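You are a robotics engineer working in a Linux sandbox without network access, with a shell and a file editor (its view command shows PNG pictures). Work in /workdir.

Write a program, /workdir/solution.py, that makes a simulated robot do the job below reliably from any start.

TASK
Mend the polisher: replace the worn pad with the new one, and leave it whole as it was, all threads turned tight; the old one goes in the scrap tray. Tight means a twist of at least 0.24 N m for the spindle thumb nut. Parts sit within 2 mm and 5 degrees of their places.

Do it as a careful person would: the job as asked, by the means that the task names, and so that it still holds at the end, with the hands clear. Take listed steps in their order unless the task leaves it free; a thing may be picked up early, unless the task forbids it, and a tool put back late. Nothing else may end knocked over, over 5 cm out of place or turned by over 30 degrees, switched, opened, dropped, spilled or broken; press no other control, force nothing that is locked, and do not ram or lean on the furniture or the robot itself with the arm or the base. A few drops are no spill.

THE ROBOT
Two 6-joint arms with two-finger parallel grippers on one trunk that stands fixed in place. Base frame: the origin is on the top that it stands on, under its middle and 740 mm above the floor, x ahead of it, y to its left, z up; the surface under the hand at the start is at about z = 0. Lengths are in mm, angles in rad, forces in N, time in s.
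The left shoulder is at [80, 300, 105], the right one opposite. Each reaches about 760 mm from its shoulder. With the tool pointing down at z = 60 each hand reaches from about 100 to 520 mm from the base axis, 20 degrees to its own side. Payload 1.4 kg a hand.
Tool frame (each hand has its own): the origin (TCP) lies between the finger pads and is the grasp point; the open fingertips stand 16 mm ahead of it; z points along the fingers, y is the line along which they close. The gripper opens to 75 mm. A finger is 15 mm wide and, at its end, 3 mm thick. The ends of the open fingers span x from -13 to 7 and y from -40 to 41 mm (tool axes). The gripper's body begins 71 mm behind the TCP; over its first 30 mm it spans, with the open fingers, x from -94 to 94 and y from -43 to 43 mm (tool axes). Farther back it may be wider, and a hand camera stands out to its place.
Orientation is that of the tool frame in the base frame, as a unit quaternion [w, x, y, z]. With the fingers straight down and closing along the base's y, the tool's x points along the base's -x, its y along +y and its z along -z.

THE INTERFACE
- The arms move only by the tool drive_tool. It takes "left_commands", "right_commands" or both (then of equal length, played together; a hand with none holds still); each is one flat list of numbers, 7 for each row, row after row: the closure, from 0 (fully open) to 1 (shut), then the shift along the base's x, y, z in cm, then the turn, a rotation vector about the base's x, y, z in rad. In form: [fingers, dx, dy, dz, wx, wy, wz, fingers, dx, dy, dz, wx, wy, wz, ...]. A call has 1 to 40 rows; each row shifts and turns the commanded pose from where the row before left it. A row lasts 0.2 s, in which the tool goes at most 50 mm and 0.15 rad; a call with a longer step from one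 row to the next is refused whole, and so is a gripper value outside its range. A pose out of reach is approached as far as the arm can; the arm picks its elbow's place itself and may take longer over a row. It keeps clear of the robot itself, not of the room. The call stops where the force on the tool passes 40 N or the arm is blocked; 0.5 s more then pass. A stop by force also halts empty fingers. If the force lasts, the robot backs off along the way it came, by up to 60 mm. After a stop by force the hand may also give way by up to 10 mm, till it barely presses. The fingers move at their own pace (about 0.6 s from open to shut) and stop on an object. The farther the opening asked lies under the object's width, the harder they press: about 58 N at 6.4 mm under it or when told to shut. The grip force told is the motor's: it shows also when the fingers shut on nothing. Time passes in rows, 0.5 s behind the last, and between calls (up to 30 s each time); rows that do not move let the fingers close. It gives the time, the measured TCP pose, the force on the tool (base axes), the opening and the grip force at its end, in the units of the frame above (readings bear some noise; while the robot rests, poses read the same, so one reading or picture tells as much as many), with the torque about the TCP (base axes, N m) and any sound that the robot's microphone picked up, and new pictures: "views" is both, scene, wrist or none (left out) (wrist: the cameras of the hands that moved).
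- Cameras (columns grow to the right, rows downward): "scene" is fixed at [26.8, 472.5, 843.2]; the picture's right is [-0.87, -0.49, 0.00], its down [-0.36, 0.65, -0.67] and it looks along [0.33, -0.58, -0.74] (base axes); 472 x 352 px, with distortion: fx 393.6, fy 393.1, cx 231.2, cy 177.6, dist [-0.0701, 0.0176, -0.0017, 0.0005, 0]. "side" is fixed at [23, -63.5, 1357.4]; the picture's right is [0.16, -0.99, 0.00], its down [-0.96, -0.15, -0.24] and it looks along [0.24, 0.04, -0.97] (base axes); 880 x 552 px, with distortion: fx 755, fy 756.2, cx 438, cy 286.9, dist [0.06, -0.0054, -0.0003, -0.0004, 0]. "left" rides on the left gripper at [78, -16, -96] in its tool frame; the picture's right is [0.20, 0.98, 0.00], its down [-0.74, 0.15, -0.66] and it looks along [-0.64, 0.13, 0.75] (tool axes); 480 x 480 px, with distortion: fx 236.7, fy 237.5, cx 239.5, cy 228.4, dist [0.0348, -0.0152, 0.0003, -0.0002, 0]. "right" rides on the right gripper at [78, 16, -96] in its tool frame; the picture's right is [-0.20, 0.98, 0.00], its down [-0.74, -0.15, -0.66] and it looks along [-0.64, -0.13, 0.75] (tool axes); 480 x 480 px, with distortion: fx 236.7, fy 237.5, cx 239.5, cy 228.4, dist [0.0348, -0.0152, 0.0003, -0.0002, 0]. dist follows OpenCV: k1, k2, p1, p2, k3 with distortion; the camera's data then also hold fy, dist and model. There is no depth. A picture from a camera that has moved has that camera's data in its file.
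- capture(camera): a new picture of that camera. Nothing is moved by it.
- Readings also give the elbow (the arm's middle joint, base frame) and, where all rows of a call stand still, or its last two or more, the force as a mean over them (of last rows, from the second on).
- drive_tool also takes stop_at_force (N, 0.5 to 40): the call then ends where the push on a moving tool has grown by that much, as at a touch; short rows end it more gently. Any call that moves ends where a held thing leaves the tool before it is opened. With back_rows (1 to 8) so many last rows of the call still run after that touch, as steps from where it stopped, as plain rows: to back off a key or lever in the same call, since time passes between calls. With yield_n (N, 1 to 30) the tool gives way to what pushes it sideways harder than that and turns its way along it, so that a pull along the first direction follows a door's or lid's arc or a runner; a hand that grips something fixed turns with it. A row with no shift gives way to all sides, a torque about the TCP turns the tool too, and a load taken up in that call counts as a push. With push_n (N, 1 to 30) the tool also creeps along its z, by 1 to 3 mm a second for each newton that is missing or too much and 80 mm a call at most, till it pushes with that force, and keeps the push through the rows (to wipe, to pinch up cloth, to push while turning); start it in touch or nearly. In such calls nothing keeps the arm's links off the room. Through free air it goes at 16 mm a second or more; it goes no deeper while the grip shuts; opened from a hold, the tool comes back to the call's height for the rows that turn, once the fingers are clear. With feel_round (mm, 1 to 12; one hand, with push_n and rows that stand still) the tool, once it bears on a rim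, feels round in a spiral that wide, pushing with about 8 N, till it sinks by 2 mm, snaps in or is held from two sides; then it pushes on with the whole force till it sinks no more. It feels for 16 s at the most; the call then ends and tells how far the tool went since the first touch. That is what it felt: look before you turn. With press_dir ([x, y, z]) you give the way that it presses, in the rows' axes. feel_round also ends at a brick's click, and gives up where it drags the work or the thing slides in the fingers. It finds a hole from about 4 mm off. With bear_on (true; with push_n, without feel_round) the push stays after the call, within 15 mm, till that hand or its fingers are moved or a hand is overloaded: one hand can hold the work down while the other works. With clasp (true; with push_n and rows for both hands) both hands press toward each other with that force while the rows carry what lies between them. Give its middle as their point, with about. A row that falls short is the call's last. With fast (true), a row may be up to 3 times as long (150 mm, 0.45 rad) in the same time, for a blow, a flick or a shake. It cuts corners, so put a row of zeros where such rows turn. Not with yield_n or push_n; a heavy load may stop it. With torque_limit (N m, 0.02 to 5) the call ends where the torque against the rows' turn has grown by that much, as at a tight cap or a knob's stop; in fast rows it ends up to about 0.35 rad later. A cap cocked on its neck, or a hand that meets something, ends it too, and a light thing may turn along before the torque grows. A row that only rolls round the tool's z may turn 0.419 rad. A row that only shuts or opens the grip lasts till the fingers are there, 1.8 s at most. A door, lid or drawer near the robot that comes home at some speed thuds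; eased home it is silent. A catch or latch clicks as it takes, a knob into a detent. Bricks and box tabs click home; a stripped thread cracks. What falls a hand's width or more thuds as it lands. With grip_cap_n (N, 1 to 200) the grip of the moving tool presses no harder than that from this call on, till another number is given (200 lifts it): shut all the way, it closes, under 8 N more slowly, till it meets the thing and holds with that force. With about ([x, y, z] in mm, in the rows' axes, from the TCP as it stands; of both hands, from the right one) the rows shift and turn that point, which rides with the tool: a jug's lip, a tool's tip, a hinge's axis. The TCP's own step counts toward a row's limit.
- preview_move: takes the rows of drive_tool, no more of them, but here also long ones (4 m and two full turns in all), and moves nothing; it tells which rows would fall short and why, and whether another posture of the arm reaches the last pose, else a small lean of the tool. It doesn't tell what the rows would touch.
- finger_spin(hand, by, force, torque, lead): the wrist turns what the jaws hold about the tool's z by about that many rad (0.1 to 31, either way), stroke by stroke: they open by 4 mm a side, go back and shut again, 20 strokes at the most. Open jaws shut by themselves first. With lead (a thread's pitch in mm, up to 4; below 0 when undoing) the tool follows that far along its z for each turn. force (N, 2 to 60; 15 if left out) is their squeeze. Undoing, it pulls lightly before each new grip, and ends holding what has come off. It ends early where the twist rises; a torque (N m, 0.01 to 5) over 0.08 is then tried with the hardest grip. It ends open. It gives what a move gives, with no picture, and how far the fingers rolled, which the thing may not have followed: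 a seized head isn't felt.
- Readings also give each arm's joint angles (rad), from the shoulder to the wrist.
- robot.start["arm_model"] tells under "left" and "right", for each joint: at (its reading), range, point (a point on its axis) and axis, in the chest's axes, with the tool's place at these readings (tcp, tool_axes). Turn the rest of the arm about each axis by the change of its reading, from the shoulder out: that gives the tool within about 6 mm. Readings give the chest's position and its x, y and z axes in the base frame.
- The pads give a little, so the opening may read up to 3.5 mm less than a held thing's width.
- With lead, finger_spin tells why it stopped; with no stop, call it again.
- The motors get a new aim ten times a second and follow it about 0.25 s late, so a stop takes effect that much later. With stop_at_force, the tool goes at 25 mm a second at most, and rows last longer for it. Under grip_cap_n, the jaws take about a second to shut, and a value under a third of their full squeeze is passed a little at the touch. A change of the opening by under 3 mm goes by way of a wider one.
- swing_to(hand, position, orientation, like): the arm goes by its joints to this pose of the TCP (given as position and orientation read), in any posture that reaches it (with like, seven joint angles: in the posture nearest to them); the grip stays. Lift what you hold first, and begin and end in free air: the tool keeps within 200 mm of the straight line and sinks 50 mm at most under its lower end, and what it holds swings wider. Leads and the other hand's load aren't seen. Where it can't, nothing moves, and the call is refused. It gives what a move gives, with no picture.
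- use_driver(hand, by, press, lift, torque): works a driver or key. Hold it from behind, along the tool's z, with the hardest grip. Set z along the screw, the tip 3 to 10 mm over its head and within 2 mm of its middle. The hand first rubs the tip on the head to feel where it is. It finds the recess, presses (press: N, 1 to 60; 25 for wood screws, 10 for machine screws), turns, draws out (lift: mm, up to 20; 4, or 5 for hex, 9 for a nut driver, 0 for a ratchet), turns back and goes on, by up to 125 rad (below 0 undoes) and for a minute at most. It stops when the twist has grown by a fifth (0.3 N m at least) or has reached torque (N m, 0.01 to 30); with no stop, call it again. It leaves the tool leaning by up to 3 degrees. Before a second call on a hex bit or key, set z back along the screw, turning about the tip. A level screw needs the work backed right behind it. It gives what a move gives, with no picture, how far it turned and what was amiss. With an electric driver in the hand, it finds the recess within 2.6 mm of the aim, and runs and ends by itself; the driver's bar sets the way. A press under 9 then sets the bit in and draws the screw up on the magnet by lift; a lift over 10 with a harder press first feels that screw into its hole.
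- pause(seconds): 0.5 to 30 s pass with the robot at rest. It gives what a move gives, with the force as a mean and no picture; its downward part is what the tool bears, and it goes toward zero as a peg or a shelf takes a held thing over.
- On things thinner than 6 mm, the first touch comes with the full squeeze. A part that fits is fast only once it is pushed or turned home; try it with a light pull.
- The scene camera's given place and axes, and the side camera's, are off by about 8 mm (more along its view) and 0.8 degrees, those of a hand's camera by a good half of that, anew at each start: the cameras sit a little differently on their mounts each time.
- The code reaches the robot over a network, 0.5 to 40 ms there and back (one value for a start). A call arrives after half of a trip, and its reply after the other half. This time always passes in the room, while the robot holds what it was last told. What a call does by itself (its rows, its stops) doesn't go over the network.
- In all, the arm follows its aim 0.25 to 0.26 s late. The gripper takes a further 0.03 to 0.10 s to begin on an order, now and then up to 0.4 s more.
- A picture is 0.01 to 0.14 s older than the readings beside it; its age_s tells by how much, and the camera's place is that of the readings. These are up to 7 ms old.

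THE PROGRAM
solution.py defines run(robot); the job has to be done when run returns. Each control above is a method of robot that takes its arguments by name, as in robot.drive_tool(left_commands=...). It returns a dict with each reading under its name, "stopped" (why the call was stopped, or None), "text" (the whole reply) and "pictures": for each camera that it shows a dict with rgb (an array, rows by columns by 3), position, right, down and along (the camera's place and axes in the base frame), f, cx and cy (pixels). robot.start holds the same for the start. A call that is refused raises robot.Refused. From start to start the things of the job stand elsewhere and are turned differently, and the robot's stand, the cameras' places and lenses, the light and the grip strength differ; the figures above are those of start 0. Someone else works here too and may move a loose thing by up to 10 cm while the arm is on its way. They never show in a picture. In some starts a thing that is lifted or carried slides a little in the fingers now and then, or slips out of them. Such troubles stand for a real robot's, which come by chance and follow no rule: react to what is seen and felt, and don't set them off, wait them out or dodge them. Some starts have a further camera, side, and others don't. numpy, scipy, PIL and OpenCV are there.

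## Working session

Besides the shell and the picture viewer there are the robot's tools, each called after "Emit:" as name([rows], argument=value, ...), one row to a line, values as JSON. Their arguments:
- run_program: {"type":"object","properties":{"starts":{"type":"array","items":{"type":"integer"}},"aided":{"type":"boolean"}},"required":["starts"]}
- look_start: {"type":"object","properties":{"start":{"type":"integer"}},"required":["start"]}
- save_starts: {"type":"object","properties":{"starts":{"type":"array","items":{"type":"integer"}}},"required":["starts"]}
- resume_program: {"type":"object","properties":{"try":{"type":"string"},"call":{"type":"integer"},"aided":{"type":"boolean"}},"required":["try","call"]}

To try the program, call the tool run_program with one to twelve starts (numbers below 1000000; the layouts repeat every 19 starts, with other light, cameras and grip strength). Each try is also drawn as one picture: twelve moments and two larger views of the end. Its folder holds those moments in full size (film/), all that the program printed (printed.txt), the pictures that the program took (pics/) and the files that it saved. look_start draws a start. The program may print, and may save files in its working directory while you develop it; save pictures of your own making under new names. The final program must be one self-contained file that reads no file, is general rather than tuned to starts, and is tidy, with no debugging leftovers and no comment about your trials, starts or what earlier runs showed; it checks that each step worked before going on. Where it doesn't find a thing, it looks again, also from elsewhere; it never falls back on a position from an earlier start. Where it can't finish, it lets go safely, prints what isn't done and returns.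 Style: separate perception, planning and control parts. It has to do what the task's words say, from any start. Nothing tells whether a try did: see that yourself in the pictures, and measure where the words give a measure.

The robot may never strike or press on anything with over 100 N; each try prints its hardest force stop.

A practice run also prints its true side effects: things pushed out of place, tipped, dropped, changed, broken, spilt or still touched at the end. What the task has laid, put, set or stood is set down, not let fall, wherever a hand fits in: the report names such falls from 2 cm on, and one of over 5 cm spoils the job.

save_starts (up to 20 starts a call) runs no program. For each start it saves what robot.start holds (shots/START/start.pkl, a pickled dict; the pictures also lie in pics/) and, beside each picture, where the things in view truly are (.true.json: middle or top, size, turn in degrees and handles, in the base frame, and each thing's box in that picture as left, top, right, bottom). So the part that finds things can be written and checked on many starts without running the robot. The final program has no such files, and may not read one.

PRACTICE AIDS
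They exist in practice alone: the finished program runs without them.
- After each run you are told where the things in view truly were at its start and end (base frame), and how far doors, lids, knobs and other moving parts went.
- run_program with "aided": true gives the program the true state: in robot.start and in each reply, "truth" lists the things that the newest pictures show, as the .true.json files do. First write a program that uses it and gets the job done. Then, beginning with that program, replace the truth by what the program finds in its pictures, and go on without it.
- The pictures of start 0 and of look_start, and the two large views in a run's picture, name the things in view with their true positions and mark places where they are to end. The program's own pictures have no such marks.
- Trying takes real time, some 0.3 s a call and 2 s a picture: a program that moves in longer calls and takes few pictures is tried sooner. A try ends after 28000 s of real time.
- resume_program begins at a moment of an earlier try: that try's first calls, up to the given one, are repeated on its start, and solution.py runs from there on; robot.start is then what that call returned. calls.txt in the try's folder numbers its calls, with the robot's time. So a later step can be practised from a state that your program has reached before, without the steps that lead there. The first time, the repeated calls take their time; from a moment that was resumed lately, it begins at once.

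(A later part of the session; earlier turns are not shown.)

```bash
cd /workdir; cat src/a_geometry.py src/b_models.py src/d_tracker.py
```

```text
"""Replace the worn pad of a spindle polisher.

Perception fits outline models to the pictures, planning picks hands and hand
postures, control moves the arms, and the job strings the checked steps together.
Lengths are in mm, angles in rad; a pose is a 4 x 4 matrix.
"""
import itertools
from collections import Counter, namedtuple
from contextlib import suppress
from functools import cached_property, partial
from operator import itemgetter

import cv2
import numpy as np
from scipy.ndimage import gaussian_filter1d
from scipy.spatial.transform import Rotation

# =============================================================================
# Geometry
# =============================================================================

UP = np.array([0.0, 0.0, 1.0])
FLAT = np.array([1.0, 1.0, 0.0])


def rotation(vector):
    return cv2.Rodrigues(np.array(vector, float))[0]


def rotation_vector(matrix):
    return Rotation.from_matrix(matrix).as_rotvec()


def pose(position=(0, 0, 0), axes=np.eye(3)):
    result = np.eye(4)
    result[:3, :3], result[:3, 3] = axes, position
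    return result


def upright(position, yaw=0.0):
    return pose(position, rotation(UP * yaw))


def inverse(frame):
    return pose(-frame[:3, 3] @ frame[:3, :3], frame[:3, :3].T)


def raised(frame, height):
    return pose(frame[:3, 3] + UP * height, frame[:3, :3])


def carry(frame, points):
    return np.asarray(points, float) @ frame[:3, :3].T + frame[:3, 3]


def nudge(frame, step):
    """Shift a pose by step[:3] and turn it about its own origin by step[3:]."""
    return pose(frame[:3, 3] + step[:3], rotation(step[3:]) @ frame[:3, :3])


def step_between(first, second):
    return np.r_[second[:3, 3] - first[:3, 3], rotation_vector(second[:3, :3] @ first[:3, :3].T)]


def length(vectors):
    return np.linalg.norm(vectors, axis=-1)


def unit(vectors):
    return vectors / np.maximum(length(vectors), 1e-9)[..., None]


def bearing(vector):
    return np.arctan2(vector[1], vector[0])


def spread(*sigmas):
    return np.diag(np.square(np.array(sigmas, float)))


def circle(count):
    angle = np.arange(count) * 2 * np.pi / count
    return np.c_[np.cos(angle), np.sin(angle), np.zeros(count)]


def grid(*axes):
    return np.stack(np.meshgrid(*axes, indexing="ij"), -1).reshape(-1, len(axes))


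def around(reach, pitch):
    """Evenly spaced offsets from -reach to reach, zero among them."""
    return np.arange(-(reach // pitch), reach // pitch + 1) * pitch


class Chain:
    """Kinematics of one arm, for single sets of joint angles or whole batches."""

    def __init__(self, start, side):
        model = {key: np.array(value, float) for key, value in start["arm_model"][side].items()}
        chest = pose(start["chest position"], np.transpose(start["chest axes"]))
        self.live = length(model["axis"]) > 0.5
        self.home, self.limits = model["at"][self.live], model["range"][self.live]
        self.points = carry(chest, model["point"][self.live])
        self.axes = unit(model["axis"][self.live] @ chest[:3, :3].T)
        self.tool = chest @ pose(model["tcp"], Rotation.from_matrix(model["tool_axes"].T).as_matrix())
        self.base = self.points[0] * FLAT

    def forward(self, angles):
        """The tool's pose and its Jacobian."""
        frame = np.broadcast_to(np.eye(4), angles.shape[:-1] + (4, 4))
        origins, axes = [], []
        for point, axis, angle in zip(self.points, self.axes, np.moveaxis(angles - self.home, -1, 0)):
            origins.append(frame[..., :3, :3] @ point + frame[..., :3, 3])
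            axes.append(frame[..., :3, :3] @ axis)
            twist = np.zeros((4, 4))
            twist[:3, :3] = np.cross(np.eye(3), axis)
            twist[:3, 3] = -twist[:3, :3] @ point
            frame = frame @ (np.eye(4) + np.multiply.outer(np.sin(angle), twist)
                             + np.multiply.outer(1 - np.cos(angle), twist @ twist))
        frame = frame @ self.tool
        origins, axes = np.stack(origins, -2), np.stack(axes, -2)
        return frame, np.concatenate([np.cross(axes, frame[..., None, :3, 3] - origins), axes], -1).swapaxes(-1, -2)

    def backward(self, frames):
        """Joint angles for a batch of poses, whatever the limits; NaN where the arm is too short."""
        angles = np.tile(self.home, (len(frames), 1))
        angles[:, 0] += self.axes[0, 2] * (bearing((frames[:, :3, 3] - self.base).T) - bearing(self.points[3] - self.base))
        roll = self.forward(angles)[0][:, :3, :3].swapaxes(1, 2) @ frames[:, :3, :3]
        angles[:, 5] += self.axes[5] @ self.tool[:3, 2] * bearing(roll[:, :2, 0].T)
        weights = np.array([1, 1, 1, 200, 200, 200.0])
        for _ in range(25):
            reached, jacobian = self.forward(angles)
            error = np.c_[frames[:, :3, 3] - reached[:, :3, 3],
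                          rotation_vector(frames[:, :3, :3] @ reached[:, :3, :3].swapaxes(1, 2))] * weights
            if length(error).max() < 0.01:
                break
            jacobian = jacobian * weights[:, None]
            transposed = jacobian.swapaxes(1, 2)
            change = (transposed @ np.linalg.solve(jacobian @ transposed + 25 * np.eye(6), error[..., None]))[..., 0]
            angles = angles + change / np.maximum(1, np.abs(change).max(1, keepdims=True) / 0.4)
        return np.where(length(error)[:, None] < 0.5, angles, np.nan)


# =============================================================================
# Shapes and colours of the things
# =============================================================================

GREEN, WARM, DARK, ANY = range(4)  # what changes across an edge
Paint = namedtuple("Paint", "hue hue_range saturation value")
Block = namedtuple("Block", "name half top paint")


class Part(namedtuple("Part", "name profile seat grip cue paint merit")):
    """A round part: (radius, height) corners from its foot up, the height of its foot on the spindle,
    how far above its foot the fingertips end when they hold it, its looks and the least merit of a sighting."""

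    @property
    def radius(self):
        return max(radius for radius, _ in self.profile)

    @property
    def height(self):
        return self.profile[-1][1]

    def middle(self, frame):
        return carry(frame, UP * self.height / 2)


TABLE_PAINT = Paint(0, 180, (0, 0.22), (55, 400))
HOUSING = Block("polisher", (65, 65), 51.5, Paint(122, 28, (0.2, 1), (25, 400)))
TRAY = Block("scrap tray", (57.5, 57.5), 30, Paint(0, 16, (0.45, 1), (25, 400)))
NEIGHBOUR = Block("neighbouring appliance", (45, 45), 100, Paint(186, 20, (0.35, 1), (20, 400)))

PAD_PROFILE = ((22.7, 0), (26.1, 3.4), (26.1, 22.4), (23.5, 25))
NEW_PAD = Part("new pad", PAD_PROFILE, 68, 7, WARM, Paint(49, 12, (0.62, 1), (90, 400)), 0.35)
WORN_PAD = Part("worn pad", PAD_PROFILE, 68, 7, ANY, Paint(38, 18, (0.28, 0.85), (15, 150)), 0.3)
FLANGE = Part("clamp flange", ((17.9, 0), (17.9, 9)), 93, 1.8, ANY, Paint(0, 180, (0, 0.3), (30, 400)), 0.22)
NUT = Part("thumb nut", ((15.25, 0), (15.25, 14)), 102, 3.5, DARK, Paint(0, 180, (0, 1), (0, 95)), 0.42)
OLD_STACK, NEW_STACK = (WORN_PAD, FLANGE, NUT), (NEW_PAD, FLANGE, NUT)

HOUSING_ROUND, COLLAR_RADIUS, SWITCH_TOP = 8.2, 34.0, 32.0
SPINDLE_TIP, THREAD_TOP, THREAD_PITCH = 116.0, 109.0, 1.25
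BORE_RADIUS, BOARD_TOP, TRAY_FLOOR = 5.0, 8.0, 4.0
ON_COLLAR = 54.0  # the foot of a part that lies aslant, with one side on the collar's rim

FULL_OPENING = 75.0
FINGERTIP = np.array([1.0, 0.0, 18.2])
FINGER_END = np.array([(-7.7, 0, 18.2), (5.3, 0, 18.2)])  # they touch a little beyond their outline
FINGER = np.array([(-41.4, 1.2, -25), (-7.7, 0, 16), (5.3, 0, 16), (5.3, 2.8, 16), (5.5, 7.5, -11), (5.6, 20.3, -42)])


class Tracker:
    """Kalman filter for the polisher's place and for how far the joints truly are from their readings.

    The state holds x, y and yaw of the polisher, then for each arm six lasting and six passing joint offsets.
    """

    LASTING = np.radians([1.2, 1.2, 1.2, 3.0, 3.0, 3.0])
    PASSING = np.radians([0.15, 0.12, 0.12, 0.2, 0.2, 0.2])
    SLOTS = {"left": np.arange(3, 15), "right": np.arange(15, 27)}

    def __init__(self, start):
        self.chains = {side: Chain(start, side) for side in self.SLOTS}
        self.state = np.zeros(27)
        self.covariance = spread(0, 0, 0, *np.tile(np.r_[self.LASTING, self.PASSING], 2))
        self.angles, self.read, self.mounts = {}, {}, {}
        self.note(start)
        for side in self.SLOTS:
            self.mounts[side] = inverse(self.read[side]) @ Picture(start["pictures"][side]).camera

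    def note(self, reading):
        """Take in new readings; what was known of the passing offsets fades as an arm moves."""
        for side, slots in self.SLOTS.items():
            angles = np.array(reading[f"{side}_joint angles"])[self.chains[side].live]
            travel = length(angles - self.angles.get(side, angles))
            kept, fade = np.exp(-travel / 0.4), np.ones(27)
            fade[slots[6:]] = kept
            self.state *= fade
            self.covariance *= np.outer(fade, fade)
            self.covariance[slots, slots] += self.PASSING[np.arange(12) % 6] ** 2 * np.repeat([0.3 * travel, 1 - kept ** 2], 6)
            turn = Rotation.from_quat(np.roll(reading[f"{side}_orientation"], -1))
            self.angles[side], self.read[side] = angles, pose(reading[f"{side}_position"], turn.as_matrix())

    def guess_polisher(self, place):
        self.state[:3] = place
        self.covariance[:3], self.covariance[:, :3] = 0, 0
        self.covariance[:3, :3] = spread(40, 40, 0.2)

    def offsets(self, side, change=0):
        """True less read joint angles."""
        return (self.state + change)[self.SLOTS[side]].reshape(2, 6).sum(0)

    def polisher(self, change=0):
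        place = (self.state + change)[:3]
        return upright(place * FLAT, place[2])

    def tool(self, side, change=0):
        """The true pose of a tool."""
        angles = self.angles[side]
        read, true = self.chains[side].forward(np.array([angles, angles + self.offsets(side, change)]))[0]
        return true @ inverse(read) @ self.read[side]

    def observe(self, picture, side, covers):
        """Refine the state by a hand camera's picture of the housing; covers are in the polisher's frame."""
        tool, jacobian = self.chains[side].forward(self.angles[side] + self.offsets(side))
        slope = np.zeros((6, 27))
        slope[:, self.SLOTS[side]] = np.tile(jacobian, 2)
        slope[0, 0] = slope[1, 1] = -1
        slope[:, 2] = -np.r_[np.cross(UP, tool[:3, 3] - self.polisher()[:3, 3]), UP]
        prior = slope @ self.covariance @ slope.T + spread(0.15, 0.15, 0.15, 0.001, 0.001, 0.001)
        gain = self.covariance @ slope.T @ np.linalg.inv(prior)

        def place(step):
            return inverse(self.tool(side, gain @ step) @ self.mounts[side]) @ self.polisher(gain @ step)

        def outline(frame):
            return picture.visible(housing_outline(eye_of(frame)), frame, [carry(frame, cover) for cover in covers])

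        def starts():
            if np.trace(prior[:3, :3]) < 10 ** 2:
                yield np.zeros(6), (9, 6, 4, 3, 2, 2)
            for _, seen in sorted(find_blocks(picture, HOUSING), key=lambda found: length((found[1] - self.state[:3])[:2])):
                apart = seen - self.state[:3]
                apart[2] = (apart[2] + np.pi / 4) % (np.pi / 2) - np.pi / 4
                yield slope[:, :3] @ apart, (14, 12, 9, 6, 4, 3, 2, 2)

        for start, reaches in starts():
            fit = fit_outline(picture, outline, place, prior, start, reaches)
            if fit.share > 0.75 and fit.step @ np.linalg.solve(prior, fit.step) < 150:
                posterior = np.linalg.inv(np.linalg.inv(prior) + fit.information / 2)
                self.state = self.state + gain @ fit.step
                self.covariance = self.covariance - gain @ (prior - posterior) @ gain.T
                picture.camera = self.tool(side) @ self.mounts[side]
                return True
        return False
```

```bash
cd /workdir; cat src/c_perception.py
```

```text
# =============================================================================
# Perception
# =============================================================================

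Edges = namedtuple("Edges", "points tangents outwards cue sign")
Fit = namedtuple("Fit", "step information share")
merit_of = itemgetter(0)  # sightings are pairs of merit and place


class Picture:
    """A white-balanced picture with its lens, its camera's pose and a mask of what the gripper leaves open."""

    def __init__(self, data):
        rgb = data["rgb"].astype(np.float32)
        sample = rgb[::4, ::4].reshape(-1, 3)
        top = sample.max(1)
        grey = sample[(top > np.median(top)) & (top < 250) & (sample.min(1) > 0.7 * top)]
        self.rgb = rgb * (160 / np.median(grey, 0)) if len(grey) > 100 else rgb
        self.focal = np.array([data["f"], data.get("fy", data["f"])])
        self.centre = np.array([data["cx"], data["cy"]])
        self.lens = np.array(data.get("dist", np.zeros(5)), float)
        axes = np.array([data["right"], data["down"], data["along"]]).T
        self.camera = pose(data["position"], Rotation.from_matrix(axes).as_matrix())
        self.open = np.pad(np.ones(np.subtract(rgb.shape[:2], 8), np.uint8), 4)

    @cached_property
    def smooth(self):
        return cv2.GaussianBlur(self.rgb, (0, 0), 0.8)

    @cached_property
    def cues(self):
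        red, green, blue = cv2.split(self.rgb)
        return np.stack([green - (red + blue) / 2, red - blue, -self.rgb.max(2)], -1)

    @cached_property
    def grain(self):
        """The direction of edges as a doubled angle, fading where there is no edge."""
        smooth = cv2.GaussianBlur(np.log(self.rgb + 20), (0, 0), 1.5)
        down, right = np.gradient(smooth, axis=(0, 1))
        return ((right + 1j * down) ** 2).sum(2) / ((right ** 2 + down ** 2).sum(2) + 6e-4)

    def painted(self, paint):
        hue, saturation, value = cv2.split(cv2.cvtColor(self.smooth, cv2.COLOR_RGB2HSV))
        return ((np.abs((hue - paint.hue + 180) % 360 - 180) <= paint.hue_range)
                & (saturation >= paint.saturation[0]) & (saturation <= paint.saturation[1])
                & (value >= paint.value[0]) & (value <= paint.value[1]))

    def project(self, points):
        """Pixels of points given in the camera's frame."""
        depth = np.maximum(points[..., 2], 0.3 * length(points))
        x, y = points[..., 0] / depth, points[..., 1] / depth
        k1, k2, p1, p2, k3 = self.lens
        r2 = x * x + y * y
        capped = np.minimum(r2, 2.5)
        gain = 1 + capped * (k1 + capped * (k2 + capped * k3))
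        return np.stack([x * gain + 2 * p1 * x * y + p2 * (r2 + 2 * x * x),
                         y * gain + p1 * (r2 + 2 * y * y) + 2 * p2 * x * y], -1) * self.focal + self.centre

    def pixels(self, points):
        """Pixels of points given in the base frame."""
        return self.project(carry(inverse(self.camera), points))

    def read(self, layer, pixels):
        at = np.clip(np.rint(pixels), 0, np.array(layer.shape[1::-1]) - 1).astype(int)
        return layer[at[..., 1], at[..., 0]]

    def without(self, covers):
        """The open mask less the given convex point sets (in the camera's frame)."""
        hidden = np.zeros_like(self.open)
        for cover in covers:
            cv2.fillConvexPoly(hidden, cv2.convexHull(np.rint(self.project(cover)).astype(np.int32)), 1)
        return self.open * (1 - cv2.dilate(hidden, np.ones((5, 5), np.uint8)))

    def visible(self, edges, frame, covers=()):
        return select(edges, self.read(self.without(covers), self.project(carry(frame, edges.points))) > 0)

    def trace(self, edges, frame):
        """Pixels of model edges and their outward normals in the picture."""
        points = carry(frame, edges.points)
        pixels = self.project(points)
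        along = unit(self.project(points + 0.1 * edges.tangents @ frame[:3, :3].T) - pixels)
        normals = along[:, ::-1] * [1, -1]
        out = self.project(points + 0.1 * edges.outwards @ frame[:3, :3].T) - pixels
        return pixels, normals * np.where((normals * out).sum(1) < 0, -1, 1)[:, None]

    def search(self, edges, pixels, normals, reach):
        """How far along each normal the real edge lies, and how plain it is."""
        steps = np.arange(-reach - 2, reach + 2.01, 0.5)
        across = np.array([-1.2, 0, 1.2])[:, None, None, None] * (normals[:, ::-1] * [1, -1])[:, None]
        where = (pixels[:, None] + steps[:, None] * normals[:, None] + across).astype(np.float32)
        colours = cv2.remap(self.rgb, where.reshape(-1, len(steps), 2), None, cv2.INTER_LINEAR,
                            borderMode=cv2.BORDER_REPLICATE).reshape(3, len(pixels), len(steps), 3).mean(0)
        colours = np.concatenate([colours, colours.max(2, keepdims=True)], 2)
        red, green, blue, top = np.moveaxis(-2 * gaussian_filter1d(colours, 1.5, axis=1, order=1), 2, 0)
        slopes = np.stack([green - (red + blue) / 2, red - blue, -top, np.sqrt((red ** 2 + green ** 2 + blue ** 2) / 3)])
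        rows = np.arange(len(pixels))
        slope = slopes[edges.cue, rows] * edges.sign[:, None]
        peaks = (slope[:, 1:-1] >= slope[:, :-2]) & (slope[:, 1:-1] > slope[:, 2:]) & (np.abs(steps[1:-1]) <= reach)
        merit = peaks * slope[:, 1:-1] * np.exp(-0.5 * (steps[1:-1] / reach) ** 2)
        best = merit.argmax(1) + 1
        a, b, c = (slope[rows, best + k] for k in (-1, 0, 1))
        offsets = steps[best] + 0.25 * (a - c) / np.minimum(a - 2 * b + c, -1e-6)
        found = merit.max(1) > 2.5
        return np.where(found, offsets, 0), found * np.minimum(b / 8, 1)


# ---- Outline models; `frame` is always the thing's pose in the camera's frame ----

def edges_of(points, tangents, outwards, cue, sign=1):
    ones = np.ones((len(points), 1))
    return Edges(points, tangents * ones, outwards * ones, np.full(len(points), cue), np.full(len(points), sign))


def join(groups):
    return Edges(*(np.concatenate(field) for field in zip(*groups)))


def select(edges, keep):
    return Edges(*(field[keep] for field in edges))


def eye_of(frame):
    return inverse(frame)[:3, 3]


def ring_edges(radius, z, cue, sign=1, count=48):
    out = circle(count)
    return edges_of(out * radius + UP * z, np.cross(UP, out), out, cue, sign)


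def part_outline(part, eye, foot=0.0):
    """Silhouette of a round part whose foot is at the given height."""
    line = np.array([(0, 0), *part.profile, (0, part.height)], float) + [0, foot]
    faces = unit(np.diff(line, axis=0))[:, ::-1] * [1, -1]
    groups = []
    for k, (radius, z) in enumerate(line[1:-1]):
        ring = ring_edges(radius, z, part.cue)
        lower, upper = (ring.outwards * face[0] + UP * face[1] for face in faces[k:k + 2])
        sight = eye - ring.points
        groups.append(select(ring._replace(outwards=lower + upper), (sight * lower).sum(1) * (sight * upper).sum(1) < 0))
    for low, high, face in zip(line[1:-2], line[2:-1], faces[1:-1]):
        cosine = (low @ face - eye[2] * face[1]) / (face[0] * length(eye[:2]) + 1e-9)
        if abs(cosine) < 1:
            share = np.linspace(0, 1, int(length(high - low) / 3) + 2)[1:-1, None]
            for side in (-1, 1):
                out = rotation(UP * (bearing(eye) + side * np.arccos(cosine)))[:, 0]
                a, b = out * low[0] + UP * low[1], out * high[0] + UP * high[1]
                groups.append(edges_of(a + share * (b - a), unit(b - a), out * face[0] + UP * face[1], part.cue))
    return join(groups)


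def part_points(part, foot=0.0):
    return np.vstack([circle(24) * radius + UP * (z + foot) for radius, z in part.profile])


def housing_outline(eye):
    """The far edges of the housing's top and the near rim of its collar."""
    groups = []
    inner = HOUSING.half[0] - HOUSING_ROUND
    for out in circle(4):
        if eye @ out < HOUSING.half[0] - 3:
            along = np.cross(UP, out)
            axis = out * inner + UP * (HOUSING.top - HOUSING_ROUND)
            sight = eye - axis - along * (eye @ along)
            sine = HOUSING_ROUND / length(sight)
            normal = unit(sight) * sine + np.cross(along, unit(sight)) * np.sqrt(1 - sine ** 2)
            points = axis + normal * HOUSING_ROUND + np.outer(np.linspace(-inner, inner, 24), along)
            groups.append(edges_of(points, along, normal, GREEN))
    collar = ring_edges(COLLAR_RADIUS, HOUSING.top, GREEN, -1, 64)
    return join(groups + [select(collar, collar.outwards @ unit(eye * FLAT) > -0.2)])


def finger_outline(width):
    groups = []
    for side in (-1, 1):
        corners = (FINGER + [0, width / 2, 0]) * [1, side, 1]
        outs = np.array([(-1, 0, 1), (0, -side, 0.5), (1, 0, 1), (0, side, 0), (0, side, 0)])
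        for a, b, out, count in zip(corners, corners[1:], outs, (12, 8, 5, 12, 6)):
            groups.append(edges_of(a + np.outer(np.linspace(0.2, 0.8, count), b - a), unit(b - a), out, DARK))
    return join(groups)


def gripper_covers(width):
    """Convex pieces of the gripper that its own camera sees, in the tool's frame."""
    tip = np.vstack([FINGER[:5], (5.5, 0, -11)])
    root = np.vstack([FINGER[[0, 4, 5]], (-75, 0, -58), (5.6, 0, -58), (5.6, 30, -58)])
    fingers = [(piece + [0, width / 2, 0]) * [1, side, 1] for side in (-1, 1) for piece in (tip, root)]
    return fingers + [grid([-100, 6], [-68, 68], [-58, -110])]


# ---- Fitting and finding ----

def fit_outline(picture, outline, place, prior, start, reaches):
    """Find the step with which outline(place(step)) lies on the picture's edges; prior is its covariance."""
    step, stiffness = np.array(start, float), np.linalg.inv(prior)
    probes = np.diag([1e-2] * 3 + [1e-4] * 3)
    for reach in reaches:
        frame = place(step)
        edges = outline(frame)
        if len(edges.points) < 12:
            return Fit(np.zeros(6), np.zeros((6, 6)), 0.0)
        pixels, normals = picture.trace(edges, frame)
        offsets, strength = picture.search(edges, pixels, normals, reach)
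        slopes = np.stack([((picture.project(carry(place(step + probe), edges.points)) - pixels) * normals).sum(1)
                           / probe.sum() for probe in probes], 1)
        change, scale = np.zeros(6), max(0.4, reach / 6)
        for k in range(8):
            misses = offsets - slopes @ change
            weights = strength / (1 + (misses / (scale * max(1, 4 - k))) ** 2) / (2 * scale) ** 2
            information = slopes.T @ (slopes * weights[:, None])
            change = np.linalg.solve(information + stiffness, slopes.T @ (weights * offsets) - stiffness @ step)
        step = step + change
    return Fit(step, information, np.mean((np.abs(misses) < 0.9) & (strength > 0)))


def shift_scores(picture, edges, frame, shifts):
    """How well the edges match the picture when shifted by each of the given numbers of pixels."""
    pixels, normals = picture.trace(edges, frame)
    inside, outside = (picture.read(picture.cues, pixels + side * 2.5 * normals + shifts[:, None]) for side in (-1, 1))
    contrast = (inside - outside)[:, np.arange(len(pixels)), edges.cue] * edges.sign
    return np.clip(contrast / 25, -1, 1).mean(1)


def fit_mount(pictures, widths, stated):
    """The camera's true pose in the tool's frame, from the outline of the fingers in its pictures."""
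    outlines = [finger_outline(width) for width in widths]
    shifts = grid(around(27, 1.5), around(27, 1.5))
    depths = around(15, 3)
    scores = [sum(shift_scores(picture, edges, inverse(stated @ pose(UP * depth)), shifts)
                  for picture, edges in zip(pictures, outlines)) for depth in depths]
    row, column = np.unravel_index(np.argmax(scores), np.shape(scores))
    aside = -shifts[column] * carry(inverse(stated), FINGERTIP)[2] / pictures[0].focal
    start = np.r_[stated[:3, :3] @ np.r_[aside, depths[row]], 0, 0, 0]
    prior = spread(5, 5, 5, 0.008, 0.008, 0.008)
    fits = [fit_outline(picture, lambda frame, edges=edges: edges, lambda step: inverse(nudge(stated, step)),
                        prior, start, (5, 3, 2, 2)) for picture, edges in zip(pictures, outlines)]
    steps = [fit.step for fit in fits if fit.share >= max(other.share for other in fits) - 0.08]
    return nudge(stated, np.mean(steps, 0))


def block_scores(picture, paint, block, places):
    """How well a box's silhouette bounds the painted pixels, for rows of x, y, yaw."""
    turns = places[:, 2:] + np.arange(4) * np.pi / 2
    out = np.stack([np.cos(turns), np.sin(turns), 0 * turns], -1)
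    half = np.tile(block.half, 2)
    middles = (places * FLAT)[:, None] + out * half[:, None]
    far = ((picture.camera[:3, 3] - middles) * out).sum(-1) < 0
    along = np.cross(UP, out) * np.roll(half, 1)[:, None]
    points = (middles + UP * block.top * far[..., None]) + np.multiply.outer(np.linspace(-0.8, 0.8, 7), along)
    score = 0
    for gap in (3, 9):
        inner, outer = picture.pixels(points - gap * out), picture.pixels(points + gap * out)
        seen = picture.read(picture.open, inner) * picture.read(picture.open, outer)
        score = score + ((picture.read(paint, inner) * 1.0 - picture.read(paint, outer)) * seen).mean((0, 2)) / 2
    return score


def find_blocks(picture, block):
    """Candidates (score, [x, y, yaw]) for a box that stands on the table."""
    paint = picture.painted(block.paint)
    xs, ys = np.arange(30, 620, 4.0), np.arange(-520, 460, 4.0)
    cells = grid(xs, ys, [block.top / 2])
    pixels = picture.pixels(cells)
    plan = (picture.read(paint, pixels) * picture.read(picture.open, pixels)).reshape(len(xs), len(ys))
    count, labels = cv2.connectedComponents(cv2.morphologyEx(plan, cv2.MORPH_OPEN, np.ones((3, 3), np.uint8)))
    found = []
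    for label in range(1, count):
        blob = cells[labels.ravel() == label]
        if len(blob) * 16 > 0.8 * np.prod(block.half):
            place = blob.mean(0) * FLAT
            for reach, pitch, turn, notch in ((48, 6, 1.5, 0.2), (6, 2, 0.16, 0.04)):
                places = place + grid(around(reach, pitch), around(reach, pitch), around(turn, notch))
                scores = block_scores(picture, paint, block, places)
                place = places[scores.argmax()]
            found.append((scores.max(), place))
    return found


def best_block(block, pictures):
    """A box's place in the picture that shows it best, or None; drawings of it on the shelf lie farther off."""
    found = [min([box for box in find_blocks(picture, block) if box[0] > 0.25], key=lambda box: box[1][0], default=(0, None))
             for picture in pictures]
    return max(found, key=merit_of, default=(0, None))[1]


def align_camera(picture, polisher):
    """Shift a fixed camera so that it sees the polisher at the given place."""
    gaps = [(polisher - place) * FLAT for _, place in find_blocks(picture, HOUSING)]
    picture.camera[:3, 3] += min([gap for gap in gaps if length(gap) < 60], key=length, default=0)


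def ring_pixels(picture, feet, radius, z):
    return picture.pixels(feet[:, None] + circle(10) * radius + UP * z)


def rim_scores(picture, part, feet, axes=np.eye(3)):
    """How well edges run along the part's lower and upper rim, point by point, and where its side is in view."""
    scores = []
    for radius, z in part.profile[len(part.profile) // 2 - 1:][:2]:
        pixels = picture.pixels(feet[:, None] + (circle(20) * radius + UP * z) @ axes.T)
        tangent = unit(np.roll(pixels, 1, 1) - np.roll(pixels, -1, 1)) @ [1, 1j]
        along = -(picture.read(picture.grain, pixels) * np.conj(tangent) ** 2).real
        scores.append(along * picture.read(picture.open, pixels))
    return *scores, (picture.camera[:3, 3] - feet) @ axes @ circle(20).T >= part.radius


def part_scores(picture, part, feet):
    """How much the picture looks like the part standing with its foot at each of the given points."""
    lower, upper, side_seen = rim_scores(picture, part, feet)
    scores = np.where(side_seen & (part is not FLANGE), lower, upper).mean(1)
    face = ring_pixels(picture, feet, 0.6 * part.radius, part.height)
    if part in (FLANGE, NUT) and feet[:, 2].max() < NEW_PAD.seat:
        scores = grey_part_scores(picture, part, feet, scores)
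    return scores * picture.read(picture.painted(part.paint), face).mean(1)


def grey_part_scores(picture, part, feet, outline_scores):
    """The nut is far darker than what it lies on; the flange has a dark bore and a faint outline, and is bluer than the table."""
    bore, face, beside = (picture.read(picture.smooth, ring_pixels(picture, feet, radius, z)) + 10 for radius, z
                          in ((2, part.height), (0.6 * part.radius, part.height), (part.radius + 12, 0)))
    shade = np.median(face.max(2), 1) / np.percentile(beside.max(2), 60, axis=1)
    if part is NUT:
        return outline_scores * np.interp(shade, (0.55, 0.7), (1, 0))
    blue = np.median(face[..., 2] / face[..., 0], 1) / np.median(beside[..., 2] / beside[..., 0], 1)
    tint = np.where(feet[:, 2] > BOARD_TOP, 1, np.interp(blue, (1, 1.035), (0.55, 1)))
    return ((0.4 + 0.6 * outline_scores) * np.interp(shade, (0.45, 0.6), (0, 1)) * tint
            * np.interp(face.max(2).min(1) / bore.max(2).mean(1), (1, 1.35), (0, 1)))


def fit_part(picture, part, frame, prior, reaches):
    """Fit a round part near the pose `frame` (in the base frame); the step is in the part's own axes.

    A flange that lies on something shows only its face plainly.
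    """
    def outline(seen):
        groups = [part_outline(part, eye_of(seen)), ring_edges(BORE_RADIUS, part.height, ANY, count=10)]
        if part is FLANGE and frame[2, 3] < SPINDLE_TIP - 10 and frame[2, 2] > 0.9:
            groups = [ring_edges(part.radius, part.height, ANY), ring_edges(BORE_RADIUS, part.height, DARK, count=24)]
        elif part is FLANGE:
            rim = ring_edges(part.radius - 0.5, part.height, ANY)
            groups.append(select(rim, rim.outwards @ unit(eye_of(seen) * FLAT) > 0.5))
        return picture.visible(join(groups), seen)

    seen = inverse(picture.camera) @ frame
    fit = fit_outline(picture, outline, lambda step: seen @ nudge(np.eye(4), step), prior, np.zeros(6), reaches)
    return frame @ nudge(np.eye(4), fit.step), fit.share


def find_part(picture, part, feet, aside, upward):
    """Merit and foot of the part if it stands within about `aside` and `upward` of one of the given points."""
    feet = feet[picture.read(picture.open, picture.pixels(feet + UP * part.height)) > 0]
    scores = part_scores(picture, part, feet) if len(feet) else np.zeros(1)
    best = (0.0, None)
    for _ in range(3):
        if scores.max() < 0.35:
            break
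        foot, score = feet[scores.argmax()], scores.max()
        tilt = 0.15 if foot[2] == ON_COLLAR else 0.015
        frame, share = fit_part(picture, part, pose(foot), spread(aside, aside, upward, tilt, tilt, 0.001), (4, 3, 2, 2))
        best = max(best, (score * share, frame[:3, 3]), key=merit_of)
        scores[length(feet - foot) < part.radius] = 0
    return best


def find_leaning(picture, part, supports):
    """Merit and pose of the part if it leans or stands on its edge over one of the given points."""
    candidates = []
    for tilt, heading in grid([1.05, np.pi / 2], np.arange(24) * np.pi / 12):
        axes = rotation(UP * heading) @ rotation([0, tilt, 0])
        feet = supports + UP * part.radius * np.sin(tilt) - FLAT * axes[:, 2] * part.height / 2
        facing = unit(picture.camera[:3, 3] - feet) @ axes[:, 2] > 0.2
        feet = feet[facing & (picture.read(picture.open, picture.pixels(feet)) > 0)]
        if len(feet):
            lower, upper, side_seen = rim_scores(picture, part, feet, axes)
            scores = (upper + lower * side_seen).sum(1) / (1 + side_seen).sum(1)
            candidates.append((scores.max(), pose(feet[scores.argmax()], axes)))
    best = (0.0, None)
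    for score, frame in sorted(candidates, key=merit_of)[-6:]:
        frame, share = fit_part(picture, part, frame, spread(3, 3, 3, 0.2, 0.2, 0.001), (4, 3, 2, 2))
        best = max(best, (score * share, frame), key=merit_of)
    return best


def confirmed_pose(part, pictures, frames):
    """Of the given poses, the one that several pictures bear out best, or None."""
    prior, best = spread(1.5, 1.5, 1.5, 0.05, 0.05, 0.001), (0.71, None)
    for frame in frames:
        shares = sorted(fit_part(picture, part, frame, prior, (4, 3, 2, 2))[1] for picture in pictures)
        best = max(best, (np.mean(shares[-5:]), frame), key=merit_of)
    return best[1]


def looks_bare(picture, spots, radius):
    """Whether the table is seen, with nothing on it, all around each spot."""
    offsets = grid(around(radius, 5), around(radius, 5), [0])
    pixels = picture.pixels(spots[:, None] + offsets[length(offsets) <= radius])
    plain = picture.painted(TABLE_PAINT) & (np.abs(picture.grain) < 0.75) & (picture.open > 0)
    return picture.read(plain, pixels).mean(1) > 0.98
```

```bash
cd /workdir; cat src/e_planning.py; cat dev/spy.py dev/build.py dev/ed.py
```

```text
# =============================================================================
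# Planning
# =============================================================================

Solid = namedtuple("Solid", "frame half radius top wall")
Pick = namedtuple("Pick", "cost side hold yaw")
Stroke = namedtuple("Stroke", "cost side hold yaws")

SIDES = ("right", "left")
TILTS = (0.0, 0.1, 0.2, 0.32, 0.45, 0.6)
CARRY_HEIGHT, LOOK_HEIGHT = 127.0, 160.0
CRAMPED = 10.0  # the cost of a posture with next to no room
RUN_UP = np.array([0.018, -0.02, -0.035, 0.035, 0.035, 0.035])
BENCH_MIDDLE = np.array([260.0, 0.0, 0.0])
SHELF_TOP, LEAFLET_LEAN = 170.0, 0.73

HAND_POINTS = np.vstack([
    grid(np.linspace(-100, 6, 8), np.linspace(-68, 68, 10), [-58]),
    grid([-100, -47, 6], [-68, 0, 68], [-80]),
    circle(8) * 33 + [-44, 0, -115],
    grid([20, 45], [-12, 12], [-95]),
    grid([68, 87, 106], [-32, -11, 11, 32], [-88, -126]),
])
WRIST_POINTS = np.vstack([circle(8)[:, [2, 0, 1]] * 33 + [x, 0, -165] for x in (-135, -90)])


def finger_points(width):
    """Points on the open fingers and on the way that their tips take in closing."""
    corners = np.vstack([FINGER[[1, 3, 4, 5]], (-20, 4, 0), (-41, 6, -25), (-60, 12, -45), (5.5, 14, -26)])
    between = FINGER[2] + grid([0], np.linspace(-0.37, 0.37, 7) * width, [0])
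    return np.vstack([between] + [(corners + [0, width / 2, 0]) * [1, side, 1] for side in (-1, 1)])


def opening_for(part):
    return min(FULL_OPENING, 2 * part.radius + 22)


def hold_for(tilt, rise):
    """A part's pose in the tool's frame, with the fingers pointing outward by tilt and ending rise above its foot."""
    axes = rotation([0, -tilt, 0]) @ np.diag([-1.0, 1.0, -1.0])
    corner = (FINGER_END[1, 0] - FINGERTIP[0]) * np.sin(tilt)
    return inverse(pose(UP * (rise + corner) - axes @ FINGERTIP, axes))


def tool_for(hold, foot, yaw):
    return upright(foot, yaw) @ inverse(hold)


def at_height(foot, height):
    return foot * FLAT + UP * height


def leaning_foot(part, frame):
    """About where the lowest point of a leaning part is, taken right under its middle."""
    return part.middle(frame) - UP * part.radius


class Room:
    """What the hands keep clear of. The shelf may begin right behind the farthest thing of the job."""

    def __init__(self, bases):
        self.solids, self.depths = {}, {}
        self.put("trunk foot", (0, 0, 0), radius=58, top=85)
        self.put("trunk", (0, 0, 0), radius=32, top=1000)
        for side, base in bases.items():
            self.put(f"{side} shoulder", base, radius=55, top=300)

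    def put(self, name, position, yaw=0.0, half=(0, 0), radius=0, top=0, wall=0):
        """A rounded box that stands on the table; with wall, only a band that far to each side of its outline."""
        self.solids[name] = Solid(inverse(upright(position * FLAT, yaw)), np.array(half), radius, top, wall)

    def note_depth(self, name, depth):
        self.depths[name] = depth

    @property
    def shelf(self):
        return max([330.0, *self.depths.values()])

    def distances(self, points, without=()):
        """How far each point is from the nearest obstacle."""
        nearest = self.shelf + LEAFLET_LEAN * np.maximum(points[..., 2] - SHELF_TOP, 0) - points[..., 0]
        for name, solid in self.solids.items():
            if name not in without:
                excess = np.abs(carry(solid.frame, points)[..., :2]) - solid.half
                aside = length(np.maximum(excess, 0)) + np.minimum(excess.max(-1), 0) - solid.radius
                aside, above = np.abs(aside) - solid.wall if solid.wall else aside, points[..., 2] - solid.top
                gap = np.hypot(np.maximum(aside, 0), np.maximum(above, 0)) + np.minimum(np.maximum(aside, above), 0)
                nearest = np.minimum(nearest, gap)
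        return nearest

    def hides(self, name, point, eye):
        """Whether something other than the named solid stands between a point and an eye."""
        ray = point + np.outer(np.arange(25, length(eye - point), 5), unit(eye - point))
        return self.distances(ray, (name,)).min() < 6


class Planner:
    """Chooses hands, postures and paths that keep within the joints' ranges and clear of the room."""

    def __init__(self, tracker):
        self.tracker = tracker
        self.room = Room({side: chain.base for side, chain in tracker.chains.items()})
        self.barred = []

    def bar(self, tool):
        """Keep a hand from coming down like this again."""
        if not self.at_spindle(tool[:3, 3]):
            self.barred.append(tool)

    def is_barred(self, tool):
        steps = (step_between(tool, other) for other in self.barred)
        return any(length(step[:2]) < 18 and length(step[3:]) < 0.28 for step in steps)

    def joints(self, side, frames):
        return self.tracker.chains[side].backward(np.array(frames))

    def slack(self, side, angles):
        """How far the joints are from their nearest stop; the elbow also keeps away from being straight."""
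        low, high = self.tracker.chains[side].limits.T
        read = angles - self.tracker.offsets(side)
        return np.nan_to_num(np.minimum(read - low - [0, 0, 0.25, 0, 0, 0], high - read), nan=-1).min(-1)

    def clearance(self, side, angles, near_points, without=()):
        """Least distance from the room of the hand, the wrist and the given points (fingers, load) of the tool."""
        chain = self.tracker.chains[side]
        tools, wrists = (chain.forward(np.nan_to_num(angles) * [1, 1, 1, 1, 1, roll])[0] for roll in (1, 0))
        hand, wrist, near = (points @ frames[..., :3, :3].swapaxes(-1, -2) + frames[..., None, :3, 3] for frames, points
                             in ((tools, HAND_POINTS), (wrists, WRIST_POINTS), (tools, near_points)))
        body = np.concatenate([hand, wrist], -2)
        return np.minimum(np.minimum(self.room.distances(body), body[..., 2]).min(-1),
                          self.room.distances(near, without).min(-1))

    def costs(self, side, hold, foot, yaws, width, without=()):
        """For each yaw, the cost of moving straight up and down over a foot; infinite where it can't be done."""
        top = max(CARRY_HEIGHT, foot[2])
        heights = np.linspace(foot[2], top, 2 + int((top - foot[2]) / 30))
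        angles = self.joints(side, [tool_for(hold, at_height(foot, z), yaw) for yaw in yaws for z in heights])
        angles = angles.reshape(len(yaws), len(heights), 6)
        slack = self.slack(side, angles).min(1)
        costs = np.full(len(yaws), np.inf)
        able = (slack > 0.02) & [not self.is_barred(tool_for(hold, foot, yaw)) for yaw in yaws]
        if able.any():
            gap, slack = self.clearance(side, angles[able], finger_points(width), without).min(1), slack[able]
            costs[able] = (3 * np.maximum(1 - gap / 25, 0) ** 2 + np.maximum(1 - slack / 0.2, 0) ** 2
                           + 0.15 * np.abs(angles[able, 0, 5]) + CRAMPED * ((gap < 5) | (slack < 0.05)) + np.where(gap < 1, np.inf, 0))
        return costs

    def cost(self, side, hold, part, foot, yaw):
        """The cost of taking a part from a place."""
        return self.costs(side, hold, foot, [yaw], opening_for(part), self.touched(part, foot))[0]

    def yaws(self, side, foot, pitch):
        return bearing(foot - self.tracker.chains[side].base) + around(2.05, pitch)

    def best_yaw(self, side, hold, foot, width, without=()):
        yaws = self.yaws(side, foot, 0.2)
        costs = self.costs(side, hold, foot, yaws, width, without)
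        return costs.min(), yaws[costs.argmin()]

    def best_goal(self, side, hold, part, goals):
        """Cost, foot and yaw for the best of the goals; earlier ones are preferred."""
        best = (np.inf, None, None)
        for rank, goal in enumerate(goals):
            if 0.1 * rank < best[0] - 0.2:
                cost, yaw = self.best_yaw(side, hold, goal, 2 * part.radius + 10, self.touched(part, goal))
                best = min(best, (cost + 0.1 * rank, goal, yaw), key=lambda option: option[0])
        return best

    def at_spindle(self, point):
        return length((point - self.tracker.polisher()[:3, 3]) * FLAT) < 25

    def touched(self, part, foot):
        """The solids that the fingers are meant to come close to when they hold the part there."""
        if self.at_spindle(foot):
            return part.name, "stack"
        return part.name, HOUSING.name if foot[2] > HOUSING.top - 10 else "board"

    def pick(self, part, source, goals, limit=np.inf):
        """The best hand, hold and yaw for taking a part from its place to one of the goals, or None."""
        best = Pick(limit, None, None, None)
        for tilt in TILTS if goals else ():
            for side in SIDES:
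                hold, cost = hold_for(tilt, part.grip), 3.5 * tilt
                if cost < best.cost:
                    pick_cost, yaw = self.best_yaw(side, hold, source, opening_for(part), self.touched(part, source))
                    if cost + pick_cost < best.cost:
                        cost += pick_cost + self.best_goal(side, hold, part, goals)[0]
                        best = Pick(cost, side, hold, yaw) if cost < best.cost else best
        return best if best.side else None

    def tip_over(self, part, frame):
        """How to take a leaning part by its level diameter, and the hold that then brings it nearest to lying flat."""
        foot, axis, rise = leaning_foot(part, frame), frame[:3, 2], part.radius - 8
        best, least = (None, None), np.inf
        for side, tilt, turn, new_tilt in itertools.product(SIDES, TILTS, (0, np.pi), (TILTS[0], TILTS[-1])):
            hold, yaw = hold_for(tilt, rise), bearing(axis) + turn
            flatness = abs(np.cos(np.arccos(axis[2]) + np.cos(turn) * (tilt - new_tilt)))
            cost = tilt + 12 * max(0.55 - flatness, 0)
            cost += self.cost(side, hold, part, foot, yaw) if cost < least else 0
            if cost < least:
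                best, least = (Pick(cost, side, hold, yaw), hold_for(new_tilt, rise)), cost
        return best

    def stroke(self, spots):
        """The hand, hold and range of yaw with which the nut is turned best, or None.

        A hold with which the nut can also be laid on one of the spots is preferred.
        """
        foot = at_height(self.tracker.polisher()[:3, 3], NUT.seat)
        options = []
        for side in SIDES:
            yaws = self.yaws(side, foot, 0.1)
            for tilt in TILTS:
                hold = hold_for(tilt, NUT.grip)
                able = self.costs(side, hold, foot, yaws, opening_for(NUT), ("stack",)) < 1.8
                bounds = np.flatnonzero(np.diff(np.r_[0, able, 0])).reshape(-1, 2)
                options += [Stroke(3 * tilt + 6 / (yaws[end - 1] - yaws[first]), side, hold, yaws[first:end])
                            for first, end in bounds if end - first > 5]
        options.sort(key=lambda option: option.cost)
        roomy = (option for option in options if self.best_goal(option.side, option.hold, NUT, spots)[0] < CRAMPED)
        return next(itertools.chain(roomy, options), None)

    def rest(self, side):
        """The tool's pose when the arm is drawn back out of the way."""
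        base = self.tracker.chains[side].base
        return tool_for(hold_for(0.5, 0), base + (175, np.sign(base[1]) * 25, LOOK_HEIGHT), np.sign(base[1]) * 0.14)

    def viewpoint(self, side, spot, turn=0.0):
        """A pose high above the things from which the hand's camera sees the spot, or None."""
        base = self.tracker.chains[side].base
        away = (spot - base) * FLAT
        for short in (0, 40, 80, 120, 160, 200, -40, -80, -120):
            for tilt in (0.3, 0.45):
                foot, hold = at_height(spot - short * unit(away), LOOK_HEIGHT), hold_for(tilt, 0)
                yaw = bearing(away) + turn
                if self.costs(side, hold, foot, [yaw], FULL_OPENING)[0] < 0.6:
                    return tool_for(hold, foot, yaw)
        return None

    def line(self, side, first, last):
        """Joint angles along a straight line of the tool."""
        step = step_between(first, last)
        return self.joints(side, [nudge(first, step * share) for share in np.linspace(0, 1, 3 + int(length(step) / 12))])

    def run_up(self, side, first, last):
        """Joint angles up to a place just above a pose, and from there down to it.

        At the spindle each joint comes from its usual side, so that friction and play repeat themselves.
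        Elsewhere the hand comes straight down, as room may be short.
        """
        if self.at_spindle(last[:3, 3]):
            start, end = self.joints(side, [first, last])
            return np.linspace(start, end + RUN_UP, 5), np.linspace(end + RUN_UP, end, 3)
        high, low = raised(last, max(first[2, 3] - last[2, 3], 12)), raised(last, 12)
        return np.vstack([self.line(side, first, high), self.line(side, high, low)]), self.line(side, low, last)

    def swing(self, side, first, last, near_points):
        """Joint angles from one raised posture to another, drawn in on the way as far as the room asks."""
        middle = (first + last) / 2
        tucked = np.r_[middle[0], self.joints(side, [self.rest(side)])[0, 1:5], middle[5]]
        share = np.linspace(0, 1, 25)[:, None]
        paths = [first + share * (last - first) + 4 * share * (1 - share) * pull * (tucked - middle)
                 for pull in (0, 0.15, 0.3, 0.5, 0.75, 1)]
        gaps = self.clearance(side, np.array(paths), near_points)
        wanted = min(14, gaps[0, 0] - 1, gaps[0, -1] - 1)
        return paths[np.minimum(gaps.min(1), wanted).argmax()]

    def free_spots(self, part, pictures, middle):
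        """Places on bare table, the roomy ones near the given middle first."""
        spots = grid(np.arange(60, self.room.shelf - 45, 15.0), np.arange(-450, 451, 15.0), [0.0])
        spots = spots[np.min([length(spots - chain.base) for chain in self.tracker.chains.values()], 0) > 160]
        spots = spots[self.room.distances(spots) > part.radius + 18]
        spots = spots[np.any([looks_bare(picture, spots, part.radius + 14) for picture in pictures], 0)]
        crowding = np.maximum(part.radius + 55 - self.room.distances(spots), 0)
        chosen = []
        for spot in spots[np.argsort(length(spots - middle * FLAT) + 2 * crowding)]:
            if len(chosen) < 20 and all(length(spot - other) > 35 for other in chosen):
                chosen.append(spot)
        return chosen
# ---- dev only: logging, replay of an earlier try's calls
import pickle as _pk, traceback as _tb, functools as _ft, time as _time, os as _os
np.set_printoptions(precision=1, suppress=True, linewidth=200)
_LOG=[]; _TXT=[]; REPLAY=globals().get('REPLAY')
def say(*a): _TXT.append(' '.join(str(x) for x in a))
class Spy:
    def __init__(s,robot):
        s.r=robot; s.Refused=getattr(robot,'Refused',RuntimeError); s.start=robot.start; s.old=[]; s.truth={}; s.t=0
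        if REPLAY:
            L=_pk.load(open(f'/workdir/runs/{REPLAY[0]}/log.pkl','rb')); s.start=L[0][2]; s.old=L[1:REPLAY[1]+1]
        _LOG.append(('start',{},s.start))
    def __getattr__(s,name):
        def call(**k):
            if s.old:
                n,_,o=s.old.pop(0); assert n==name,(len(_LOG),n,name)
            else: o=getattr(s.r,name)(**k)
            _LOG.append((name,k,o)); s.t=o.get('time_s',s.t)
            for t in o.get('truth',[]): s.truth[t['name']]=t
            if name=='drive_tool':
                h='left' if 'left_commands' in k else 'right'; R=np.reshape(k[h+'_commands'],(-1,7))
                say(f"      #{len(_LOG)-1} t={s.t} {h[0]} n={len(R)} c={R[0,0]:.2f} d={R[:,1:4].sum(0)*10} w={R[:,6].sum():.2f} p={o[h+'_position']} F={o[h+'_ft_force']} Mz={o[h+'_moment'][2]} W={o[h+'_width']}",o['stopped'] or '',*[l for l in o['text'].split('\n') if not l.startswith(('left','right','chest','time','stopped'))],*[f"nut {t['centre'][2]}/{t['yaw']}" for t in o.get('truth',[]) if t['name']=='spindle thumb nut' and abs(R[:,6].sum())>0.03])
            else: say(f"      #{len(_LOG)-1} {name} {k}",[(t['name'][-5:],t['centre'],t['tilt']) for t in o.get('truth',[]) if t['name'] in('spindle thumb nut','clamp flange','worn pad','new pad')] or '')
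            return o
        return call
def _short(v):
    if isinstance(v,Part) or isinstance(v,Block): return v.name
    if isinstance(v,Arm): return v.side
    if isinstance(v,Pick): return f"<{v.side} c{v.cost:.1f} tilt{np.arccos(min(1,-v.hold[2,2])):.2f} {v.yaw:.1f}>"
    if isinstance(v,Stroke): return f"<{v.side} tilt{np.arccos(min(1,-v.hold[2,2])):.2f} {v.yaws[0]:.1f}..{v.yaws[-1]:.1f}>"
    if type(v) is tuple: return ' '.join(map(_short,v))
    if isinstance(v,np.ndarray): return str(v) if v.size<=6 else (str(v[:3,3]) if v.shape==(4,4) else '')
    if isinstance(v,(float,np.floating)): return f'{v:.2f}'
    if isinstance(v,(int,str,bool,np.bool_)) or v is None: return str(v)
    return ''
def _wrap(cls,name,pre=False,extra=None):
    if not hasattr(cls,name): return
    f=getattr(cls,name)
    @_ft.wraps(f)
    def g(s,*a,**k):
        if pre: say(f'== {name}',*map(_short,a))
        st=extra(s,a,None) if extra else None
        try: r=f(s,*a,**k)
        except (Mishap,Unfinished) as e:
            if not getattr(e,'said',0): say('!!',name,repr(e)); e.said=1
            raise
        if not pre: say(f'   {name}',*map(_short,a),'->',_short(r),extra(s,a,st) if extra else '')
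        return r
    setattr(cls,name,g)
_D=[1,1,1,57.3,57.3,57.3]
_fo=fit_outline
def fit_outline(*a):
    fit_outline.last=_fo(*a); return fit_outline.last
def _obs(s,a,st):
    now=inverse(s.polisher())@s.tool(a[1])
    return now if st is None else f'share {fit_outline.last.share:.2f} moved {step_between(st,now)*_D} pol {s.state[:2]}'
def _load(s,a,st):
    arm=s.hands.working
    return arm.hold if st is None else f'moved {step_between(st,arm.hold)*_D} foot-axis {arm.foot-s.bench.on_axis(0)}'
_wrap(Tracker,'observe',extra=_obs); _wrap(Scout,'check_load',extra=_load)
_wrap(Arm,'settle',extra=lambda s,a,st:0 if st is None else f'miss {step_between(s.pose,a[0])*_D}')
_wrap(Arm,'press_down',extra=lambda s,a,st:0 if st is None else f'low {s.lowest:.1f}')
_wrap(Arm,'pull'); _wrap(Arm,'shut_on',extra=lambda s,a,st:0 if st is None else f'low {s.lowest:.1f}')
for _n in('pick','stroke'): _wrap(Planner,_n)
_wrap(Scout,'sight'); _wrap(Scout,'sight_leaning'); _wrap(Planner,'tip_over')
_wrap(Turner,'tighten')
_wrap(Scout,'on_spindle',extra=lambda s,a,st:0 if st is None else f'share {fit_outline.last.share:.2f} z {s.bench.stack.get(a[0],0):.1f}')
_wrap(Bench,'note_tray')
for _c,_ns in((Scout,'survey locate_polisher find'),(Carrier,'pick lay_flat set_down put_on_spindle'),(Turner,'unscrew screw_on'),(Job,'recover clear_hands'),(Hands,'withdraw')):
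    for _n in _ns.split(): _wrap(_c,_n,pre=True)
_ji=Job.__init__
def _init(s,robot): _ji(s,robot); Job.it=s
Job.__init__=_init
_run=run
def run(robot):
    spy=Spy(robot); t0=_time.process_time()
    try:
        _run(spy)
        if 'experiment' in globals(): experiment(Job.it,spy)
    except Exception: say(_tb.format_exc()); print(_tb.format_exc()[-700:])
    finally:
        _pk.dump(_LOG,open('log.pkl','wb')); open('trace.txt','w').write('\n'.join(_TXT)+'\n')
        print('cpu',round(_time.process_time()-t0))
"""usage: build.py [dev-file ...]  -> solution.py = src/*.py (+ dev files appended)"""
import glob,sys
def source(): return ''.join(open(f).read() for f in sorted(glob.glob('/workdir/src/*.py')))
if __name__=='__main__':
    open('/workdir/solution.py','w').write(source()+''.join('\n\n'+open(f'/workdir/dev/{f}.py').read() for f in sys.argv[1:]))
def sub(f,a,b,n=1):
    f='/workdir/src/'+{'a':'a_geometry.py','b':'b_models.py','c':'c_perception.py','d':'d_tracker.py','e':'e_planning.py','f':'f_control.py','g':'g_job.py'}[f]
    s=open(f).read(); assert s.count(a)>=1,(f,a); open(f,'w').write(s.replace(a,b) if n==0 else s.replace(a,b,n))
```

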